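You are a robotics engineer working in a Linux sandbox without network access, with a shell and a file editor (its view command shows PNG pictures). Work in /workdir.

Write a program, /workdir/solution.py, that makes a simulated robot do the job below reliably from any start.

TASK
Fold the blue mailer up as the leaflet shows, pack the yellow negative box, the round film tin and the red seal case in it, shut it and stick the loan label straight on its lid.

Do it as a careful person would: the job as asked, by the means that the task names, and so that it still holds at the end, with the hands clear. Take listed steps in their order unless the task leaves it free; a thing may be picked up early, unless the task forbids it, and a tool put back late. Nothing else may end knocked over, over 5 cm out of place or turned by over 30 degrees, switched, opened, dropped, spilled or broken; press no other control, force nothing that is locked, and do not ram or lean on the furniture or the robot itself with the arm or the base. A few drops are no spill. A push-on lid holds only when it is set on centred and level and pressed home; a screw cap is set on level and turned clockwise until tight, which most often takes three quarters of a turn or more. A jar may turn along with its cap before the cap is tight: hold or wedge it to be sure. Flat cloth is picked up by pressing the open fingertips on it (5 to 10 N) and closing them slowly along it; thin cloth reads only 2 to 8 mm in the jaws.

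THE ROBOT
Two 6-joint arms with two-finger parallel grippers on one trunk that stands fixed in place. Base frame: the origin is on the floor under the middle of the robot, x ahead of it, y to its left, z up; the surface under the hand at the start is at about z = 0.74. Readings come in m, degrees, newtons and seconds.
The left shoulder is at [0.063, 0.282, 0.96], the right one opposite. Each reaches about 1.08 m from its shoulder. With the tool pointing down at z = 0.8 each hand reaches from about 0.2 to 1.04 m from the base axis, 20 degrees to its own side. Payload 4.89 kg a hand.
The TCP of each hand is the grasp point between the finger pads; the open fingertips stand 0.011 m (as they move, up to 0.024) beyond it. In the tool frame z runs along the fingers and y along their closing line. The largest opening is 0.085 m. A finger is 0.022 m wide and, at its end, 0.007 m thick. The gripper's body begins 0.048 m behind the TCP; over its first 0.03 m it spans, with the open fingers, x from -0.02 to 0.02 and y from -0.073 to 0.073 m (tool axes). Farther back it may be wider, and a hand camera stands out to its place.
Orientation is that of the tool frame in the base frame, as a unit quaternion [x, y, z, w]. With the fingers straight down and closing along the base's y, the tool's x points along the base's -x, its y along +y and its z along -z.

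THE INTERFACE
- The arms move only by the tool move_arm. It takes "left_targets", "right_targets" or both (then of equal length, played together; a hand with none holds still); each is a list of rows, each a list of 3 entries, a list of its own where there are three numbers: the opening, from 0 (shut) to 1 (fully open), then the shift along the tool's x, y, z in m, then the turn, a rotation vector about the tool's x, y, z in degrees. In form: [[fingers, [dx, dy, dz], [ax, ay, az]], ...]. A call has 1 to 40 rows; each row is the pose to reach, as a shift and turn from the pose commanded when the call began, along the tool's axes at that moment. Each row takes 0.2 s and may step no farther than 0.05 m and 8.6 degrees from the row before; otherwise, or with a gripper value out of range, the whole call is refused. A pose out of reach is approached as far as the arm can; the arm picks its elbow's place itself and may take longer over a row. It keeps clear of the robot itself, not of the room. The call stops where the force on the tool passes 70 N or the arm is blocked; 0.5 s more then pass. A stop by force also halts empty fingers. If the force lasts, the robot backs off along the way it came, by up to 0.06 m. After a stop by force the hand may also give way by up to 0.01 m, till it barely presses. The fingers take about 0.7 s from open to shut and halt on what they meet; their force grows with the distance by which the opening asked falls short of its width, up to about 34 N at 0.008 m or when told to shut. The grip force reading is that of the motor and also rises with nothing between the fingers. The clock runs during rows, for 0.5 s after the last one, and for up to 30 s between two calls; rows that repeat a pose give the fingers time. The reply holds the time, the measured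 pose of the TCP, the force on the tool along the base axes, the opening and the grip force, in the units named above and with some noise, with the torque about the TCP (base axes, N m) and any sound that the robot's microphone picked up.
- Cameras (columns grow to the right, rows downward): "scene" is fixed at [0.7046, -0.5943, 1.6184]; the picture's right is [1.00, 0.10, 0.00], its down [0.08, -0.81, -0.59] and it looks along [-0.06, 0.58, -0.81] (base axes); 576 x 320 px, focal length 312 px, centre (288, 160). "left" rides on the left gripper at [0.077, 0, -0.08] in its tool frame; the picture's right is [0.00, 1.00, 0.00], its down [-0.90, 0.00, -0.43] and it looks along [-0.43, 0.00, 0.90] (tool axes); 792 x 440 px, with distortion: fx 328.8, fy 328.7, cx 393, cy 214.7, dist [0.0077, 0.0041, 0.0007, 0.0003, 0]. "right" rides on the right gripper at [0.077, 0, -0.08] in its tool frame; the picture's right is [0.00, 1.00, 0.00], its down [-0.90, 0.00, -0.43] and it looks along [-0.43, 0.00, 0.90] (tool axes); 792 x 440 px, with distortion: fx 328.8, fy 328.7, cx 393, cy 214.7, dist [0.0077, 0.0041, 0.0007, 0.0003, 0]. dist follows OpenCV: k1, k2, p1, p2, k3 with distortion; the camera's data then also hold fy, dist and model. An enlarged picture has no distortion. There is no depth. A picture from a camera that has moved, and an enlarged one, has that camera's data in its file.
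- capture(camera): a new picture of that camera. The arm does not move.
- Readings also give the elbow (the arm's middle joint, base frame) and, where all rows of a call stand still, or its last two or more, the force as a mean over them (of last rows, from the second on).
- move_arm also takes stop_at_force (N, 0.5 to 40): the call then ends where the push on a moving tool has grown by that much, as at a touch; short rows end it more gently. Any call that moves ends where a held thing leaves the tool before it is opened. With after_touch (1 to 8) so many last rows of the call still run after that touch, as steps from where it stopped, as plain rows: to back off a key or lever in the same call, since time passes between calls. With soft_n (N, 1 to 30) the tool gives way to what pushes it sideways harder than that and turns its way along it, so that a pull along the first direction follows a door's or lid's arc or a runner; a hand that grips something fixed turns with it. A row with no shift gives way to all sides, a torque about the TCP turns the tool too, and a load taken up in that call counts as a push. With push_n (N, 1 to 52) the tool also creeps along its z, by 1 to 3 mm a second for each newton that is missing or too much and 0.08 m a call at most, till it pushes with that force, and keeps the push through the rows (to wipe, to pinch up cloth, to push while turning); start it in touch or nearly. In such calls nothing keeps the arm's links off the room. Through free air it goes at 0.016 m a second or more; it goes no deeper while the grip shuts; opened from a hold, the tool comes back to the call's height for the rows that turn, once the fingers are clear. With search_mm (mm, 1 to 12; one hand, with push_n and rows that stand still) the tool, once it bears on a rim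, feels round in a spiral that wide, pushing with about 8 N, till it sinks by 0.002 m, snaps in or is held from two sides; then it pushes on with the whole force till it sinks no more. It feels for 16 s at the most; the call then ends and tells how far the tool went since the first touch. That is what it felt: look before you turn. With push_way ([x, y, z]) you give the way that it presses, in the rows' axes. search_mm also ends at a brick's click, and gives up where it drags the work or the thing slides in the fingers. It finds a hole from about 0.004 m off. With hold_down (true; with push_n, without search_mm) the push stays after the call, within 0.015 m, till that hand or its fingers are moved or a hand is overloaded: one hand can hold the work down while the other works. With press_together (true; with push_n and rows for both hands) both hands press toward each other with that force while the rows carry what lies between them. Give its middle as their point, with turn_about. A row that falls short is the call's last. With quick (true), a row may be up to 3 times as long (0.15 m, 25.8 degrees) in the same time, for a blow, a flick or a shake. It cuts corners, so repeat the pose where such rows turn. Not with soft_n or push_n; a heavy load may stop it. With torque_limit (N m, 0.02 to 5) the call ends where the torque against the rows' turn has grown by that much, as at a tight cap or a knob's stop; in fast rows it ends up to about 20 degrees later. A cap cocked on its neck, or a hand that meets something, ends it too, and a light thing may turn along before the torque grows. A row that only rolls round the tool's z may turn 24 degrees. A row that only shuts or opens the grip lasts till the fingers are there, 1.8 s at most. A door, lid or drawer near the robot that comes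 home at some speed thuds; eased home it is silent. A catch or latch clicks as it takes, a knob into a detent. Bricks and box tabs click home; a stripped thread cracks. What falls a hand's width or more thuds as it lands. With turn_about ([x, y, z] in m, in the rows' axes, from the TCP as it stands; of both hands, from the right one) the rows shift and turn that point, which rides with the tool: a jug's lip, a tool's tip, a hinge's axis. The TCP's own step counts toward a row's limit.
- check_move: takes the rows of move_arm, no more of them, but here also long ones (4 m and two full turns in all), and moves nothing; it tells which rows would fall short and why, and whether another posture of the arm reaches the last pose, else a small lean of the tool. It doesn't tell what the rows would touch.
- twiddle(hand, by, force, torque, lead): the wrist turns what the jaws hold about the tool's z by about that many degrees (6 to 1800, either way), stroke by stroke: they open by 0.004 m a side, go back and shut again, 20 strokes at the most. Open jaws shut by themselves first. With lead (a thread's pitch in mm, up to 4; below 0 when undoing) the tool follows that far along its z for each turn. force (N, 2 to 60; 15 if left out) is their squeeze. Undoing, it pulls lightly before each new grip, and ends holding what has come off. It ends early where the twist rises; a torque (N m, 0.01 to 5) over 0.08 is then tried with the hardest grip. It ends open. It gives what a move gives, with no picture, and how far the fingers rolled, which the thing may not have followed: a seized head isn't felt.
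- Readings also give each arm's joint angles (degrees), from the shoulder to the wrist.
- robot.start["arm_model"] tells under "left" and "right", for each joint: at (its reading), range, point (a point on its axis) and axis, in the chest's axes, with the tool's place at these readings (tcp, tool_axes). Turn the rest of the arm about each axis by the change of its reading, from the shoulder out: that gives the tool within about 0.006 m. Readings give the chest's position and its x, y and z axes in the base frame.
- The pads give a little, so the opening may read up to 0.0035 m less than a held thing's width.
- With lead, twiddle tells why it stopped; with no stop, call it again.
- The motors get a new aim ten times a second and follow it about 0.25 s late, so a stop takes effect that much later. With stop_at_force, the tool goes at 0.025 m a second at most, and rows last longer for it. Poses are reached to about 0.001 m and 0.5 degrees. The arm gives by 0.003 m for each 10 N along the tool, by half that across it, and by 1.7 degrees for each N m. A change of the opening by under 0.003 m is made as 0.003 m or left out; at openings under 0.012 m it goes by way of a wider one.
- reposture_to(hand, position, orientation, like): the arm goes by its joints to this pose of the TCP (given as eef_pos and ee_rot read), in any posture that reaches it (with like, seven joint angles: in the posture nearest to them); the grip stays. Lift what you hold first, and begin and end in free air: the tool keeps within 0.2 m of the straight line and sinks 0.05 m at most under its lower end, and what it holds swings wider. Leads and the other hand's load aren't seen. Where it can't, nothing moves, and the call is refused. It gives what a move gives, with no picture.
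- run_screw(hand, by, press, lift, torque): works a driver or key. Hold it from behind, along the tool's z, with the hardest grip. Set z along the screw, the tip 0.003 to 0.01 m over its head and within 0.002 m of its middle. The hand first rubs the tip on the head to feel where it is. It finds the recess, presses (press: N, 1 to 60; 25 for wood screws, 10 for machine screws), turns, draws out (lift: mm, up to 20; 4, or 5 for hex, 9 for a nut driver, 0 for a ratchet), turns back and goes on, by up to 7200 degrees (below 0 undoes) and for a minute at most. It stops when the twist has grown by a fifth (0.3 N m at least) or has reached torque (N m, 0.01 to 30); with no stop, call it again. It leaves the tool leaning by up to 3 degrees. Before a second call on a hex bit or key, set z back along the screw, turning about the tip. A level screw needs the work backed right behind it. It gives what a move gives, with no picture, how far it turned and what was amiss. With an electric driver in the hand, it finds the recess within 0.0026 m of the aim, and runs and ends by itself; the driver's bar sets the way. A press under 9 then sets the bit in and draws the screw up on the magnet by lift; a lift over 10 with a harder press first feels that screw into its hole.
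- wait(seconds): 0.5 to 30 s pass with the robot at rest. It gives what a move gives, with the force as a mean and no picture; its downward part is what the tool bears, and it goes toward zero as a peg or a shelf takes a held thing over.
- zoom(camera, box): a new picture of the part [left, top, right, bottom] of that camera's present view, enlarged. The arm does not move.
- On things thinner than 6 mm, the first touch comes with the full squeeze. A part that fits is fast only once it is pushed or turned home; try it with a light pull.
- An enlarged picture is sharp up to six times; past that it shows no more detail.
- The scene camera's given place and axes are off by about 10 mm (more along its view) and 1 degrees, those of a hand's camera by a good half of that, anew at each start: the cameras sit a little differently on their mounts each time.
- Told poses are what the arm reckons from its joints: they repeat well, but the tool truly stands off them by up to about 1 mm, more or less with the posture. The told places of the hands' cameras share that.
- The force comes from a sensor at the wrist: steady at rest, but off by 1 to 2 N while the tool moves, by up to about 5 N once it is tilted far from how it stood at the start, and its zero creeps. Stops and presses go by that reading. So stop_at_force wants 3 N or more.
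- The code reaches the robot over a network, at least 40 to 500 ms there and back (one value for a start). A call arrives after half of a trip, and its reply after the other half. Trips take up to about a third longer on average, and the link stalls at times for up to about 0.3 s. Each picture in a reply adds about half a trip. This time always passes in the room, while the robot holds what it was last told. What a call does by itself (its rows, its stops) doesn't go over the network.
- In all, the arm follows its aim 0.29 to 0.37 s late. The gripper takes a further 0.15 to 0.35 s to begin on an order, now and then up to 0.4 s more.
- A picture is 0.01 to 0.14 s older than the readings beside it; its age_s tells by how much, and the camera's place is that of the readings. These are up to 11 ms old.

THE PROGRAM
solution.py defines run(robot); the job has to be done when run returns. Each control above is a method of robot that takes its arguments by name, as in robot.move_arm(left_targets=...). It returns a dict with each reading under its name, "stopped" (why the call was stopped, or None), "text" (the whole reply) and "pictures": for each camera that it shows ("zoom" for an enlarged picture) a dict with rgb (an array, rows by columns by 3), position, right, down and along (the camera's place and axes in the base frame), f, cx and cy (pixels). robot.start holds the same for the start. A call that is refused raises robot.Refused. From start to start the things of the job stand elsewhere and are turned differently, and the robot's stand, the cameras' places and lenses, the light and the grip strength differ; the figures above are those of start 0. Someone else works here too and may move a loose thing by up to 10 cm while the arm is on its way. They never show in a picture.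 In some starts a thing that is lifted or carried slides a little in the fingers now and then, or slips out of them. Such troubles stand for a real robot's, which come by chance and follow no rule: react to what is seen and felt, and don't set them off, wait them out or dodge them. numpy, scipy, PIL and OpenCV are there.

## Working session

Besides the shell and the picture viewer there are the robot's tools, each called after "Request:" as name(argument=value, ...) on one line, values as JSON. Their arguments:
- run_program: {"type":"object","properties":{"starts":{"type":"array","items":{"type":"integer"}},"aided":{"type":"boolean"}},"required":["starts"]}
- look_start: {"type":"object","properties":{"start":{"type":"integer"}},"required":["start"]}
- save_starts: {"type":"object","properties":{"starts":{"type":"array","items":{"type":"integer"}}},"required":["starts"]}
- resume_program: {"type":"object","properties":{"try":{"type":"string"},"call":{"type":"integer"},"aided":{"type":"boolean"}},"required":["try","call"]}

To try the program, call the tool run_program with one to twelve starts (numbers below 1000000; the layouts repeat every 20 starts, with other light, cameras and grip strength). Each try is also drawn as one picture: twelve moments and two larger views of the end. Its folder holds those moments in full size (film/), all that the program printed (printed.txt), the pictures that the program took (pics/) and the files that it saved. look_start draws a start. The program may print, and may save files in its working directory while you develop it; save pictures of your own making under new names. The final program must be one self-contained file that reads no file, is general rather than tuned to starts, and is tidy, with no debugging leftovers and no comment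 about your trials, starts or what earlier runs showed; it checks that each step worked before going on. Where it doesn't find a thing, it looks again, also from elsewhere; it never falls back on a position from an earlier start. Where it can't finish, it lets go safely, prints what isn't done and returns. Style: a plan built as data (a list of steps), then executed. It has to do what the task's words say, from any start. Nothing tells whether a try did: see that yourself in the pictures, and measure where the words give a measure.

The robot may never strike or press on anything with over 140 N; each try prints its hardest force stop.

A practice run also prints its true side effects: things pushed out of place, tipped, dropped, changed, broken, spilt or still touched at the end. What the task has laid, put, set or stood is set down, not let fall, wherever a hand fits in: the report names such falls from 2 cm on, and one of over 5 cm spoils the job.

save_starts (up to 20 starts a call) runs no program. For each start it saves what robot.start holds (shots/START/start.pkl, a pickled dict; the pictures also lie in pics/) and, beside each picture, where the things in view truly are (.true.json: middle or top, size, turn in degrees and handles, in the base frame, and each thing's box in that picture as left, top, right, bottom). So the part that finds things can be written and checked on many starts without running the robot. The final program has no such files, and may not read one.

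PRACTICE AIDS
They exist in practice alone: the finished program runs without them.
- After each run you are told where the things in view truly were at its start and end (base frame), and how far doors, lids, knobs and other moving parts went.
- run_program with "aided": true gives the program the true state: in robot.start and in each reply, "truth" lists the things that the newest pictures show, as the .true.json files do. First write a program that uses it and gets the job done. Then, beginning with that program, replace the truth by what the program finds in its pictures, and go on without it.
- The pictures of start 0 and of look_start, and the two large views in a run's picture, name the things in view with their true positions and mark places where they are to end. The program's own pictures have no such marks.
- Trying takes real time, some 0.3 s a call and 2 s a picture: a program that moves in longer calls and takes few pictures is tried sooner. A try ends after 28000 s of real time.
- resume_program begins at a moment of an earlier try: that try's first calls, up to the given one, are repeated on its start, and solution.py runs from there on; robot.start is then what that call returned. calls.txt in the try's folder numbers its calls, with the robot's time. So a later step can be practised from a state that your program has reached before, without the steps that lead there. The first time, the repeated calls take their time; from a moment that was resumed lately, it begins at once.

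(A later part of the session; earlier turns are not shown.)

```bash
cd /workdir; wc -l src/*.py
```

```text
  220 src/1_geometry.py
  150 src/2_rig.py
  358 src/3_sight.py
  214 src/4_job.py
  535 src/5_steps.py
  105 src/6_plan.py
 1582 total
```

```bash
cd /workdir; cat src/1_geometry.py src/2_rig.py
```

```text
"""Folds the blue mailer, packs three things in it, shuts it and sticks the loan label on its lid.

Lengths are in mm, angles in degrees, forces in N. The mailer's frame has its origin on the table under the middle of
its floor, X toward the lid, Y to the left and Z up. A pose is that of a hand's TCP, with the opening of its fingers.
"""
import math
import re
from collections import namedtuple
from functools import partial

import cv2
import numpy as np
from scipy.optimize import least_squares
from scipy.spatial.transform import Rotation

# ---------------------------------------------------------------------------------------------------------- geometry

HANDS = ('left', 'right')
TABLE = 740.
FULL_OPENING = 85.
UP = np.array([0., 0., 1.])
DOWN = np.diag([-1., 1., -1.])

Pose = namedtuple('Pose', 'p R g')


class Hitch(Exception):
    """Something did not go as planned; the step may be tried again after a new look."""


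def vec(*parts):
    return np.array(parts, float)


def cos(angle):
    return math.cos(math.radians(angle))


def sin(angle):
    return math.sin(math.radians(angle))


def wrap(angle, period=360):
    return (angle + period / 2) % period - period / 2


def turn_y(angle):
    return np.array([[cos(angle), 0, sin(angle)], [0, 1, 0], [-sin(angle), 0, cos(angle)]])


def turn_z(angle):
    return np.array([[cos(angle), -sin(angle), 0], [sin(angle), cos(angle), 0], [0, 0, 1]])


def lean(toward, by, camera=180):
    """The tool pointing down with its camera on the bearing `camera`, then tipped `by` to the bearing `toward`."""
    return turn_z(toward) @ turn_y(by) @ turn_z(camera - 180 - toward) @ DOWN


def tip_length(g):
    return float(np.interp(g, [0, .25, .5, .75, 1], [23.6, 23.6, 22, 17.6, 10.6]))


def tip_corners(g, sides=(-1, 1)):
    """The corners of the fingertips along the tool's axes, from the point midway between the tips."""
    return np.array([(x, side * (FULL_OPENING / 2 * g + y), z)
                     for x in (-11, 11) for side in sides for y, z in ((0, 0), (4.5, 0), (10, -6))])


def tip_at(point, R, g=0., across=0.):
    """The pose that brings the point between the fingertips, or one `across` along the closing line, to `point`."""
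    return Pose(vec(*point) - R @ vec(0, across, tip_length(g)), R, g)


def pad_at(point, R, g, way):
    """The pose that brings the tip of the pad that lies toward `way` to `point`."""
    return tip_at(point, R, g, np.sign(R[:, 1] @ way) * FULL_OPENING / 2 * g)


def against(point, R, normal=UP, g=0.):
    """The pose in which the fingertips just touch, at `point`, a surface with that normal."""
    return tip_at(vec(*point) + normal * (tip_corners(g) @ R.T @ -normal).max(), R, g)


def one_against(point, R, normal, g, way):
    """Like `against`, for the one finger that lies toward `way`."""
    side = np.sign(R[:, 1] @ way)
    across = side * (FULL_OPENING / 2 * g + 2.25)
    corners = tip_corners(g, [side]) - vec(0, across, 0)
    return tip_at(point + normal * (corners @ R.T @ -normal).max(), R, g, across)


def shifted(pose, by, g=None):
    return Pose(pose.p + by, pose.R, pose.g if g is None else g)


def looking(point, distance, camera=180, slant=0):
    """The pose in which a hand's camera looks at `point` from the bearing `camera`, `slant` off the vertical."""
    R = turn_z(camera - 180) @ DOWN @ turn_y(25.5 - slant)
    return Pose(vec(*point) - R @ (distance * vec(-.43, 0, .903) + vec(77, 0, -80)), R, 1.)


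class Frame:
    """A level frame in the room. With `mirror` its Y runs to the right, so that poses serve for either side."""

    def __init__(self, x, y, yaw, z=TABLE, mirror=False):
        self.origin, self.yaw, self.mirror = vec(x, y, z), yaw, mirror
        self.flip = np.diag([1., -1. if mirror else 1., 1.])
        self.R = turn_z(yaw) @ self.flip

    def __call__(self, item):
        """A point, points, a pose or a list of poses, from this frame into the robot's."""
        if isinstance(item, Pose):
            return Pose(self(item.p), self.R @ item.R @ self.flip, item.g)
        if isinstance(item, list):
            return [self(part) for part in item]
        return self.origin + np.asarray(item) @ self.R.T

    def local(self, item):
        if isinstance(item, Pose):
            return Pose(self.local(item.p), self.R.T @ item.R @ self.flip, item.g)
        return (np.asarray(item) - self.origin) @ self.R


class Prism:
    """A convex outline drawn out from z = 0 to `height`. `bare(a, b)` tells sides that lack the faces' colour."""

    def __init__(self, outline, height, bare=lambda a, b: False):
        start = np.array(outline, float)
        if cv2.contourArea(np.float32(start), oriented=True) < 0:
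            start = start[::-1]
        end = np.roll(start, -1, 0)
        lengths = np.linalg.norm(end - start, axis=1)
        along = np.c_[(end - start) / lengths[:, None], 0 * lengths]
        self.sides = len(start)
        self.corners = np.array([(*point, z) for z in (0, height) for point in start])
        self.normals = np.vstack([np.cross(along, UP), -UP, UP])
        self.offsets = np.r_[(self.normals[:-2, :2] * start).sum(1), 0, height]
        self.coloured = np.array([not bare(a, b) for a, b in zip(start, end)] + [True, True])
        marks = [((*(a + (b - a) * (k + .5) / count), z), way)
                 for a, b, way, count in zip(start, end, along, np.ceil(lengths / 6).astype(int))
                 for k in range(count) for z in (0, height)]
        self.marks, self.tangents = (np.array(part) for part in zip(*marks))


def rectangle(length, width):
    return [(x * length / 2, y * width / 2) for x, y in ((-1, -1), (1, -1), (1, 1), (-1, 1))]


# -------------------------------------------------------------------------------------------------------- the mailer

BOARD = 3.
RIM = 66.
FLOOR = rectangle(123, 217)
Panel = namedtuple('Panel', 'parent hinge outward outline')


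def blank():
    """The panels of the flat mailer; each hangs by a crease on its parent. L and R name those of the two sides."""
    def both(half):
        return half + [(x, -y) for x, y in half[::-1]]

    panels = {
        'floor': Panel(None, None, None, both([(-61.5, 108.3), (61.5, 108.3)])),
        'front': Panel('floor', (-61.5, 0), (-1, 0), both([(-124.3, 104.7), (-61.5, 104.7)])),
        'back': Panel('floor', (61.5, 0), (1, 0), both([(61.5, 104.7), (124.5, 104.7)])),
        'lid': Panel('back', (124.5, 0), (1, 0), both([(124.5, 97.3), (244, 97.3)])),
        'flap': Panel('lid', (244, 0), (1, 0), both([(244, 92.5), (282, 92.5), (295, 86), (300, 73)]))}
    ear = [(66, 104.7), (66, 159.5), (69, 162.4), (106.5, 162.4), (119.7, 138), (122.4, 104.7)]
    for side, sign in (('L', 1), ('R', -1)):
        for name, parent, outline in (
                ('front ear', 'front', [(-x, y) for x, y in ear]),
                ('back ear', 'back', ear),
                ('outer', 'floor', [(-62.5, 108.3), (-62.5, 171.4), (62.5, 171.4), (62.5, 108.3)]),
                ('top', side + 'outer', [(-58.7, 171.4), (-58.7, 178), (58.7, 178), (58.7, 171.4)]),
                ('inner', side + 'top', [(-58.4, 178), (-55.8, 239.8), (55.8, 239.8), (58.4, 178)]),
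                ('wing', 'lid', [(127, 97.3), (129, 109), (139, 123.5), (157, 139), (178, 151), (218, 151), (237, 97.3)])):
            panels[side + name] = Panel(parent, (0, sign * outline[0][1]), (0, sign), [(x, sign * y) for x, y in outline])
    return panels


PANELS = blank()


def panel_prism(name):
    creases = [panel for other, panel in PANELS.items() if panel.parent and name in (other, panel.parent)]

    def cut(a, b):
        return not any(max(abs((end - crease.hinge) @ crease.outward) for end in (a, b)) < .1 for crease in creases)
    return Prism(PANELS[name].outline, BOARD, cut)


PRISMS = {name: panel_prism(name) for name in PANELS}


def folded(bends, R=np.eye(3), t=np.zeros(3)):
    """Where each panel lies, as (R, t), when the creases are bent by the given angles and the floor lies at (R, t)."""
    places = {'floor': (R, t)}
    for name, (parent, hinge, outward, _) in PANELS.items():
        if parent:
            base, shift = places[parent]
            angle, out, pivot = bends.get(name, 0), vec(*outward, 0), vec(*hinge, BOARD / 2)
            swing = np.outer(UP, out) - np.outer(out, UP)
            turn = np.eye(3) + sin(angle) * swing + (1 - cos(angle)) * swing @ swing
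            places[name] = base @ turn, base @ (pivot - turn @ pivot) + shift
    return places


def spot(name, point, bends):
    """Where a point of the flat blank is once it is folded, and the normal of that panel's outer face."""
    R, t = folded(bends)[name]
    return R @ vec(*point) + t, -R[:, 2]


def pushing(name, x, y, R, bends):
    """The pose in which the shut fingers touch a panel's outer face."""
    point, normal = spot(name, (x, y, 0), bends)
    return against(point, R, normal)


# -------------------------------------------------------------------------------------------------------------- arms

class Rig:
    """Both arms. It keeps each hand's aim, so that paths can be given as poses in the robot's frame."""

    GIVE = 2.3  # N for each mm that an arm gives

    def __init__(self, robot):
        self.robot, self.reply, self.clicked = robot, robot.start, False
        self.aim = {hand: self.measured(hand, min(1., self.width(hand) / FULL_OPENING)) for hand in HANDS}

    def measured(self, hand, g=None):
        return Pose(1000 * vec(*self.reply[hand + '_eef_pos']), Rotation.from_quat(self.reply[hand + '_ee_rot']).as_matrix(),
                    self.aim[hand].g if g is None else g)

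    def width(self, hand):
        return 1000 * self.reply[hand + '_width']

    def grip(self, hand):
        return self.reply[hand + '_grasp_force']

    def force(self, hand):
        return vec(*self.reply[hand + '_wrist_force'])

    def rows(self, paths, step):
        """Cuts paths that are played together into rows no longer than `step`; a shorter path waits at its end."""
        rows = {hand: [self.aim[hand]] for hand in paths}
        for k in range(max(map(len, paths.values()))):
            legs = {hand: (rows[hand][-1], path[min(k, len(path) - 1)]) for hand, path in paths.items()}
            spins = {hand: Rotation.from_matrix(a.R.T @ b.R).as_rotvec() for hand, (a, b) in legs.items()}
            count = max(math.ceil(max(np.linalg.norm(b.p - a.p) / step, np.degrees(np.linalg.norm(spins[hand])) / 7.5, .1)
                                  - 1e-6) for hand, (a, b) in legs.items())
            for hand, (a, b) in legs.items():
                rows[hand] += [Pose(a.p + (b.p - a.p) * t, a.R @ Rotation.from_rotvec(spins[hand] * t).as_matrix(), b.g)
                               for t in np.arange(1, count + 1) / count]
        return {hand: poses[1:] for hand, poses in rows.items()}

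    def targets(self, hand, poses):
        origin, axes, _ = self.aim[hand]
        return [[float(g), (axes.T @ (p - origin) / 1000).tolist(), Rotation.from_matrix(axes.T @ R).as_rotvec(True).tolist()]
                for p, R, g in poses]

    def reaches(self, hand, poses):
        return 'fall short' not in self.robot.check_move(**{hand + '_targets': self.targets(hand, poses)})['text']

    def play(self, paths, step=40, settle=0, carrying=False, **options):
        """Moves along the paths; gives None, or why the move was cut short."""
        rows = self.rows({hand: path if isinstance(path, list) else [path] for hand, path in paths.items()}, step)
        rows = {hand: poses + poses[-1:] * settle for hand, poses in rows.items()}
        while any(rows.values()):
            count = 1
            while count < min(40, *map(len, rows.values())) and all(
                    np.trace(self.aim[hand].R.T @ poses[count].R) > -.85 for hand, poses in rows.items()):
                count += 1
            self.reply = self.robot.move_arm(
                **{hand + '_targets': self.targets(hand, poses[:count]) for hand, poses in rows.items()}, **options)
            text = self.reply['text']
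            self.clicked |= 'click' in text
            why = self.reply['stopped'] or next((line for line in text.splitlines() if 'out of reach' in line), None)
            for hand, poses in rows.items():
                self.aim[hand] = self.measured(hand, poses[count - 1].g) if why or 'push_n' in options else poses[count - 1]
            if why and (carrying or 'left the tool' not in why):
                return why
            if why:
                row = int(re.search(r'row (\d+)', why).group(1))
                rows = self.rows({hand: poses[row - 1:] for hand, poses in rows.items()}, step)
            else:
                rows = {hand: poses[count:] for hand, poses in rows.items()}
        return None

    def go(self, paths, limit=None, **how):
        """Moves along the paths, and never pushes harder than `limit`."""
        why = self.play(paths, **how, **({'stop_at_force': limit} if limit else {}))
        if why:
            raise Hitch(why)

    def glide(self, paths, **how):
        """A move that ends in free air, where the hands stand at their aims."""
        self.go(paths, settle=1, **how)
        for hand in paths:
            self.aim[hand] = self.measured(hand)

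    def unwind(self, hand, pose):
        """Goes to a pose by the joints, in a posture like that of the start."""
        self.reply = self.robot.reposture_to(hand=hand, position=(pose.p / 1000).tolist(), like=self.robot.start[hand + '_joint angles'],
                                             orientation=Rotation.from_matrix(pose.R).as_quat().tolist())
        self.aim[hand] = self.measured(hand)

    def feel(self, hand, way, step=2, force=4, **how):
        """Moves by `way` at most, till the hand touches something; gives its pose there."""
        why = self.play({hand: shifted(self.aim[hand], way)}, step, stop_at_force=force, **how)
        if not why or 'as much as was asked' not in why:
            raise Hitch(why or 'felt nothing where something should be')
        return self.aim[hand]

    def bear(self, hand, force):
        """Presses down with that force, and keeps it up until the hand is moved."""
        pose = self.aim[hand]
        self.go({hand: pose}, settle=7, push_n=force, push_way=(pose.R.T @ -UP).tolist(), hold_down=True)
        self.aim[hand] = shifted(self.aim[hand], -UP * force / self.GIVE)

    def rise(self, hand, height, step=12, **how):
        self.glide({hand: shifted(self.aim[hand], height * UP)}, step=step, **how)

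    def fingers(self, hand, g, **how):
        self.go({hand: self.aim[hand]._replace(g=g)}, settle=3, **how)


class Work:
    """Work at the mailer. Its poses are written for the right hand, with the left one helping; side 'L' mirrors them."""

    def __init__(self, job, side='R'):
        self.job, self.rig, self.side = job, job.rig, side
        self.hand, self.helper = HANDS if side == 'L' else HANDS[::-1]
        self.frame, self.way_out = job.mailer.frame(mirror=side == 'L'), None

    def bend(self, name):
        bends = self.job.mailer.bends
        return bends[name] if name in bends else bends[self.side + name]

    def paths(self, path, helper):
        return {hand: self.frame(way) for hand, way in ((self.hand, path), (self.helper, helper)) if way is not None}

    def go(self, path=None, helper=None, **how):
        self.rig.go(self.paths(path, helper), **how)

    def glide(self, path=None, helper=None, **how):
        self.rig.glide(self.paths(path, helper), **how)

    def feel(self, way, **how):
        return self.frame.local(self.rig.feel(self.hand, self.frame.R @ way, **how))

    def hold(self, pose, force=30, approach=(-25, 25, 90)):
        """The helper comes down on the mailer at `pose` and holds it there."""
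        self.way_out = [shifted(pose, 12 * UP), shifted(pose, vec(*approach))]
        self.glide(helper=self.way_out[1])
        self.job.confirm(self.helper)
        self.glide(helper=[shifted(pose, vec(*approach) * 20 / approach[2]), shifted(pose, 6 * UP)], step=20)
        self.rig.feel(self.helper, -18 * UP)
        self.rig.bear(self.helper, force)

    def dwell(self, seconds):
        """A crease that is held bent for a while springs back less."""
        if seconds:
            self.job.robot.wait(seconds=seconds)

    def release(self):
        self.glide(helper=self.way_out, step=15)
```

```bash
cd /workdir; cat src/3_sight.py
```

```text
# ------------------------------------------------------------------------------------------------------------- sight

class View:
    """A hand camera's picture, freed of distortion. `clear` leaves out the fingers, unless what they hold is wanted."""

    def __init__(self, hand, picture, opening, mount, holding=False):
        self.hand = hand
        self.focal = vec(picture['f'], picture.get('fy', picture['f']))
        self.centre = vec(picture['cx'], picture['cy']) - .5
        lens = np.array([[self.focal[0], 0, self.centre[0]], [0, self.focal[1], self.centre[1]], [0, 0, 1]])
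        rows, columns = picture['rgb'].shape[:2]
        u, v = cv2.initUndistortRectifyMap(lens, vec(*picture.get('dist', [0] * 5)), None, lens, (columns, rows), cv2.CV_32F)
        self.rgb = cv2.remap(np.float32(picture['rgb']), u, v, cv2.INTER_LINEAR, borderMode=cv2.BORDER_REPLICATE)
        self.told = 1000 * vec(*picture['position']), np.array([picture[k] for k in ('right', 'down', 'along')], float)
        self.remount(mount)
        x, y = np.meshgrid(abs(np.arange(columns) - self.centre[0]), np.arange(rows) - self.centre[1])
        x, y = x / self.focal[0], y / self.focal[1] - .12
        self.clear = (y < 0) | (x > .47 + 1.4 * y) | ((x < .25 * opening - .03) & (y < .48)) | holding
        self.clear &= (u > 3) & (u < columns - 4) & (v > 3) & (v < rows - 4)

    def remount(self, mount):
        """Corrects the told place of the camera by a shift and a turn along its own axes."""
        position, axes = self.told
        self.position = position + mount[:3] @ axes
        self.axes = Rotation.from_rotvec(np.radians(mount[3:])).as_matrix() @ axes

    def project(self, points):
        local = (points - self.position) @ self.axes.T
        return self.centre + self.focal * local[..., :2] / np.maximum(local[..., 2:], 20)

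    def rays(self, pixels):
        return np.c_[(pixels - self.centre) / self.focal, np.ones(len(pixels))] @ self.axes


def sample(image, pixels):
    pixels = np.float32(pixels)
    return cv2.remap(np.float32(image), pixels[..., 0], pixels[..., 1], cv2.INTER_LINEAR)


def first_met(view, pixels, solids):
    """For each pixel: whether it should show the colour of the solids, and the depth of what it shows."""
    rays = view.rays(pixels)
    depth, coloured = np.full(len(rays), np.inf), np.zeros(len(rays), bool)
    for prism, R, t in solids:
        slope = rays @ R @ prism.normals.T
        crossing = (prism.offsets - prism.normals @ ((view.position - t) @ R)) / np.where(slope == 0, 1e-9, slope)
        entry = np.where(slope < 0, crossing, -np.inf)
        near = entry.max(1)
        met = (near > 0) & (near < np.where(slope < 0, np.inf, crossing).min(1)) & (near < depth)
        depth[met], coloured[met] = near[met], prism.coloured[entry[met].argmax(1)]
    return coloured, depth


Edges = namedtuple('Edges', 'solid marks normals found expected')


def find_edges(view, colour, solids, reach):
    """Finds, within `reach` pixels, the visible borders of the solids' colour, which is where `colour` is above 0."""
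    solid = np.concatenate([[k] * len(prism.marks) for k, (prism, _, _) in enumerate(solids)])
    marks = np.vstack([prism.marks for prism, _, _ in solids])
    points = np.vstack([prism.marks @ R.T + t for prism, R, t in solids])
    pixels = view.project(points)
    along = view.project(points + np.vstack([prism.tangents @ R.T for prism, R, _ in solids])) - pixels
    along /= np.linalg.norm(along, axis=1, keepdims=True) + 1e-9
    normals = along[:, ::-1] * [1, -1]
    shown, depth = first_met(view, np.vstack([pixels + k * normals for k in (-1.2, -.1, .1, 1.2)]), solids)
    shown, depth = shown.reshape(4, -1), depth.reshape(4, -1)[1:3].min(0)
    border = (shown[0] == shown[1]) & (shown[1] != shown[2]) & (shown[2] == shown[3])
    border &= abs(depth - (points - view.position) @ view.axes[2]) < 2
    border &= sample(view.clear, pixels[None])[0] > .99
    normals[shown[2]] *= -1
    solid, marks, pixels, along, normals = (part[border] for part in (solid, marks, pixels, along, normals))
    if not border.any():
        return Edges(solid, marks, normals, pixels, 0)
    steps = np.arange(-reach - 2, reach + 2.1, .5)
    line = pixels[:, None] + steps[:, None] * normals[:, None]
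    profile = sum(sample(colour, line + k * along[:, None]) for k in (-1.3, 0, 1.3)) / 3
    drop = profile[:, 2:-6] - profile[:, 6:-2]
    inside, outside = profile[:, :-8], np.minimum(profile[:, 6:-2], profile[:, 8:])
    worth = drop * (inside > 3) * (outside < .4 * inside) * (1 - .5 * (steps[4:-4] / reach) ** 2)
    rows, best = np.arange(len(pixels)), worth.argmax(1).clip(1, drop.shape[1] - 2)
    before, peak, after = (drop[rows, best + k] for k in (-1, 0, 1))
    offset = steps[4:-4][best] + .5 * ((before - after) / np.minimum(2 * (before - 2 * peak + after), -1e-6)).clip(-1, 1)
    good = worth[rows, best] > 6
    return Edges(solid[good], marks[good], normals[good], (pixels + offset[:, None] * normals)[good], len(pixels))


def fit_edges(views, colours, model, values, spreads, reaches=(8, 4, 2.5, 2.5)):
    """Adjusts `values` so that the solids `model(values)` meet the colour's borders in the views.

    Gives the values and the share of the expected border that was met.
    """
    first = values = vec(*values)
    for reach in reaches:
        edges = [find_edges(view, colour, model(values), reach) for view, colour in zip(views, colours)]

        def misses(trial):
            _, R, t = zip(*model(trial))
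            R, t = np.array(R), np.array(t)
            return np.concatenate([
                ((view.project(np.einsum('nij,nj->ni', R[e.solid], e.marks) + t[e.solid]) - e.found) * e.normals).sum(1)
                for view, e in zip(views, edges)])

        def cost(trial):
            miss = misses(trial) / (reach / 4)
            return np.r_[np.sign(miss) * np.sqrt(np.log1p(miss ** 2)) * reach / 4, (trial - first) / spreads]
        values = least_squares(cost, values, max_nfev=12, ftol=1e-3).x
    return values, (abs(misses(values)) < 1.2).sum() / max(1, sum(e.expected for e in edges))


def drawn(view, solids):
    """The picture, 1 for their colour and 0 for the rest, that the solids should give."""
    image = np.zeros(view.clear.shape, np.float32)
    placed = [(prism, prism.corners @ R.T + t, (view.position - t) @ R) for prism, R, t in solids]
    for prism, corners, eye in sorted(placed, key=lambda entry: entry[1][:, 2].mean()):
        pixels, n = np.int32(view.project(corners) * 8), prism.sides
        for k in np.flatnonzero(prism.normals @ eye > prism.offsets)[::-1]:
            face = pixels[[k, (k + 1) % n, (k + 1) % n + n, k + n]] if k < n else pixels[(k - n) * n:][:n]
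            cv2.fillConvexPoly(image, face, float(prism.coloured[k]), shift=3)
    return image


def match(views, evidence, shapes, around, radius, yaws, cell):
    """Where on the level of `around` a pattern best fits; gives (x, y, yaw) and a score of 1 at most.

    `evidence(view)` runs from -1 to 1. `shapes` are convex outlines, each with the evidence it asks for, one over the other.
    """
    half = int(max(np.linalg.norm(outline, axis=1).max() for outline, _ in shapes) / cell) + 1
    ticks = np.arange(-(radius // cell) - half, radius // cell + half + 1) * cell
    x, y = np.meshgrid(around[0] + ticks, around[1] + ticks, indexing='ij')
    level = np.dstack([x, y, 0 * x + around[2]])
    seen = sum(sample(evidence(view) * view.clear, view.project(level)) for view in views)
    count = sum(sample(view.clear, view.project(level)) for view in views)
    seen, count = seen / np.maximum(count, 1), np.minimum(count, 1)
    best = None, 0
    for yaw in yaws:
        pattern = np.zeros((2 * half + 1,) * 2, np.float32)
        for outline, weight in shapes:
            corners = (np.array(outline) @ turn_z(yaw)[:2, :2].T)[:, ::-1] / cell + half
            cv2.fillConvexPoly(pattern, np.int32(corners * 8), weight, shift=3)
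        pattern /= abs(pattern).sum()
        scores = cv2.matchTemplate(seen, pattern, cv2.TM_CCORR)
        scores /= np.maximum(cv2.matchTemplate(count, abs(pattern), cv2.TM_CCORR), .6) ** .7
        row, column = np.unravel_index(scores.argmax(), scores.shape)
        if scores[row, column] > best[1]:
            best = vec(x[row + half, 0], y[0, column + half], yaw), scores[row, column]
    return best


# ------------------------------------------------------------------------------------------------- seeing the mailer

GOOD_FIT = .6


def blue(view):
    return view.rgb[..., 2] - 1.25 * view.rgb[..., 0]


def blue_evidence(view):
    """1 where the picture shows the mailer's blue, -1 where it shows anything else, its cut edges included."""
    smooth = cv2.GaussianBlur(view.rgb, (0, 0), .6)
    hue = (smooth[..., 2] - smooth[..., 0]) / (smooth.sum(-1) + 10)
    level = np.maximum(cv2.dilate(hue, np.ones((7, 7))), .34)
    return np.clip((hue / level - .525) / .175, -1, 1)


class Mailer:
    """Where the mailer stands and how far its creases are bent."""

    PLACE = ('x', 'y', 'yaw')

    def __init__(self, place, bends):
        self.place, self.bends = vec(*place), dict(bends)
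        self.bends.update({side + part: 90. for side in 'LR' if self.rolled(side) for part in ('top', 'inner')})

    def __getitem__(self, key):
        return self.bends[key] if key in self.bends else self.place[self.PLACE.index(key)]

    def changed(self, changes):
        return Mailer([changes.get(key, self[key]) for key in self.PLACE],
                      {name: changes.get(name, bend) for name, bend in self.bends.items()})

    def frame(self, mirror=False):
        return Frame(*self.place, mirror=mirror)

    def rolled(self, side):
        """An outer wall only stays upright when the inner one is rolled over the ears."""
        return self[side + 'outer'] > 82

    def showing(self):
        """The panels that aren't shut away under others."""
        return [name for name in PANELS if not ('ear' in name and self.rolled(name[0]))
                and not ('wing' in name and self['lid'] > 80)]

    def solids(self, names=None):
        frame = self.frame()
        places = folded(self.bends, frame.R, frame.origin)
        return [(PRISMS[name], *places[name]) for name in names or self.showing()]


def find_blank(views):
    shapes = [(panel.outline, 1.) for panel in PANELS.values()]
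    place, score = match(views, blue_evidence, shapes, (620, 0, TABLE), 400, range(-180, 180, 3), 5)
    return Mailer(place, {name: 0. for name in PANELS if name != 'floor'}) if score > .5 else None


def calibrate(views, mailer):
    """Fits both cameras' mounts together with the flat mailer's place; gives the mailer, the mounts and the fit."""
    def mounts(values):
        return {'left': values[3:9], 'right': values[9:15]}

    def model(values):
        for view in views:
            view.remount(mounts(values)[view.hand])
        return Mailer(values[:3], mailer.bends).solids()
    spreads = vec(50, 50, 20, *[4, 4, 8, .6, .6, .6] * 2)
    values, fit = fit_edges(views, [blue(view) for view in views], model, np.r_[mailer.place, np.zeros(12)], spreads,
                            (20, 12, 8, 4, 2.5, 2.5))
    return Mailer(values[:3], mailer.bends), mounts(values), fit


def track(views, before, expected):
    """The mailer as the views show it, after a step that should have brought about `expected`; and the fit."""
    colours = [blue(view) for view in views]
    weights = [blue_evidence(view) * view.clear for view in views]

    def cover(mailer):
        solids = mailer.solids()
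        return sum(float(np.vdot(drawn(view, solids), weight)) for view, weight in zip(views, weights))

    def scan(mailer, ways, amounts):
        """The best of the changes along `ways`; of equal ones, the smallest."""
        options = [(mailer.changed({key: mailer[key] + way * amount for key, way in ways.items()}), amount)
                   for amount in amounts]
        return max(options, key=lambda option: cover(option[0]) - .5 * abs(option[1]))[0]

    def polish(mailer):
        names = mailer.showing()
        keys = [*Mailer.PLACE, *names[1:]]
        spreads = vec(*(10 if key in Mailer.PLACE or key in expected else 3 for key in keys))
        values, fit = fit_edges(views, colours, lambda trial: mailer.changed(dict(zip(keys, trial))).solids(names),
                                [mailer[key] for key in keys], spreads, (6, 3, 2.5))
        return mailer.changed(dict(zip(keys, values))), fit

    def bend(mailer, names, stride):
        """Scans those creases, each alone and against the next one on, over their whole range or only nearby."""
        for name in [name for name in PANELS if name in names]:
            whole = np.r_[0, np.arange(-60, 125, 6) - mailer[name]]
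            mailer = scan(mailer, {name: 1}, whole if stride == 6 else stride * np.arange(-4, 5))
            for child, panel in PANELS.items():
                if child in names and panel.parent == name and panel.outward == PANELS[name].outward:
                    mailer = scan(mailer, {name: 1, child: -1}, stride * np.arange(-4, 5))
        return mailer

    def settle(mailer, strides, loose):
        for stride in strides:
            for key in Mailer.PLACE:
                mailer = scan(mailer, {key: .5 if key == 'yaw' else 1}, stride * np.arange(-3, 4))
        return polish(bend(bend(mailer, loose, 6), {*loose, 'back', 'lid', 'flap'}, 1.5))

    guess = max(before.changed(expected), before, key=cover)
    mailer, fit = settle(guess, (4, 2), expected)
    if fit < .82:
        mailer, fit = max((mailer, fit), settle(mailer, (2,), {'back', 'lid', 'flap', *expected}), key=lambda result: result[1])
    if fit < GOOD_FIT:
        afar = (settle(start, (30, 20, 12, 8, 4, 2), expected) for start in (before.changed(expected), before))
        mailer, fit = max((mailer, fit), *afar, key=lambda result: cover(result[0]))
    return mailer, fit


# ----------------------------------------------------------------------------------------------- seeing other things

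def channels(view):
    return np.moveaxis(view.rgb, -1, 0)


def yellow(view):
    r, g, b = channels(view)
    return np.minimum(r, g) - 1.6 * b - 8


def red(view):
    r, g, b = channels(view)
    return r - 1.5 * np.maximum(g, b) - 5


def green(view):
    r, g, b = channels(view)
    return g - 1.08 * np.maximum(r, b) - 1


def silver(view):
    return np.minimum(view.rgb.min(-1) - .76 * view.rgb.max(-1), .3 * (view.rgb.max(-1) - 70))


def bright(view):
    white = view.rgb[..., 2]
    return white - .7 * np.maximum(cv2.dilate(cv2.blur(white, (3, 3)), np.ones((25, 25))), 70)


def paper(view):
    r, g, b = channels(view)
    return np.minimum(np.minimum(b - .76 * r, r - .76 * b), .5 * bright(view))


def circle(diameter):
    return [(diameter / 2 * cos(angle), diameter / 2 * sin(angle)) for angle in range(0, 360, 15)]


def plate(length, width, ring):
    """The pattern of a rectangle of one colour on a ground of another."""
    return [(rectangle(length + 2 * ring, width + 2 * ring), -1.), (rectangle(length, width), 1.)]


def labelled(length, width, sticker):
    """The pattern of a coloured thing with a white sticker."""
    return [(rectangle(length + 8, width + 8), -.5), (rectangle(length, width), 1.), (sticker, -.9)]


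# A thing is found by the pattern of its colour, and then placed exactly by the outline of its bright part.
Look = namedtuple('Look', 'colour shapes bright_part yaws')
HALF_TURN = range(-90, 90, 5)
YELLOW_BOX = Look(yellow, labelled(105, 48, rectangle(80, 30)), rectangle(80, 29.5), HALF_TURN)
RED_CASE = Look(red, labelled(70, 46, rectangle(54, 28)), rectangle(54, 28.5), HALF_TURN)
TIN = Look(silver, [(circle(74), -1.), (circle(56), 1.)], circle(56), [0])
TIN_STICKER = Look(paper, plate(36.5, 18.5, 8), rectangle(36.5, 18.5), HALF_TURN)
FELT = Look(green, plate(130, 228, 15) + [(rectangle(90, 228), .15)], None, HALF_TURN)
LABEL = Look(paper, plate(92, 114, 16), rectangle(92, 114), HALF_TURN)
FEEDER_TOP = TABLE + 75


def locate(views, look, around, radius):
    """A thing whose top is level with `around`, as a frame on the middle of that top; None if it isn't there."""
    def evidence(view):
        return np.tanh(look.colour(view) / (.02 * view.rgb.sum(-1) + 2))
    place, score = match(views, evidence, look.shapes, around, radius, look.yaws, 2)
    if score < .45:
        return None
    if look.bright_part:
        prism = Prism(look.bright_part, .1)
        place, _ = fit_edges(views, [bright(view) for view in views],
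                             lambda trial: [(prism, turn_z(trial[2]), vec(*trial[:2], around[2]))], place, vec(5, 5, 5))
    return Frame(*place, around[2])


def locate_label(views, around, radius):
    """The label on its feeder; its X runs from its free edge toward the feeder's dark top."""
    label = locate(views, LABEL, around, radius)
    if label:
        patch = np.dstack(np.meshgrid(np.arange(54, 86, 4), np.arange(-40, 41, 8), [0]))

        def warmth(yaw):
            pixels = views[0].project(Frame(*label.origin[:2], yaw, around[2])(patch))
            return np.median(sample(views[0].rgb[..., 0] - views[0].rgb[..., 2], pixels))
        label = Frame(*label.origin[:2], wrap(min(label.yaw, label.yaw + 180, key=warmth)), around[2])
    return label
```

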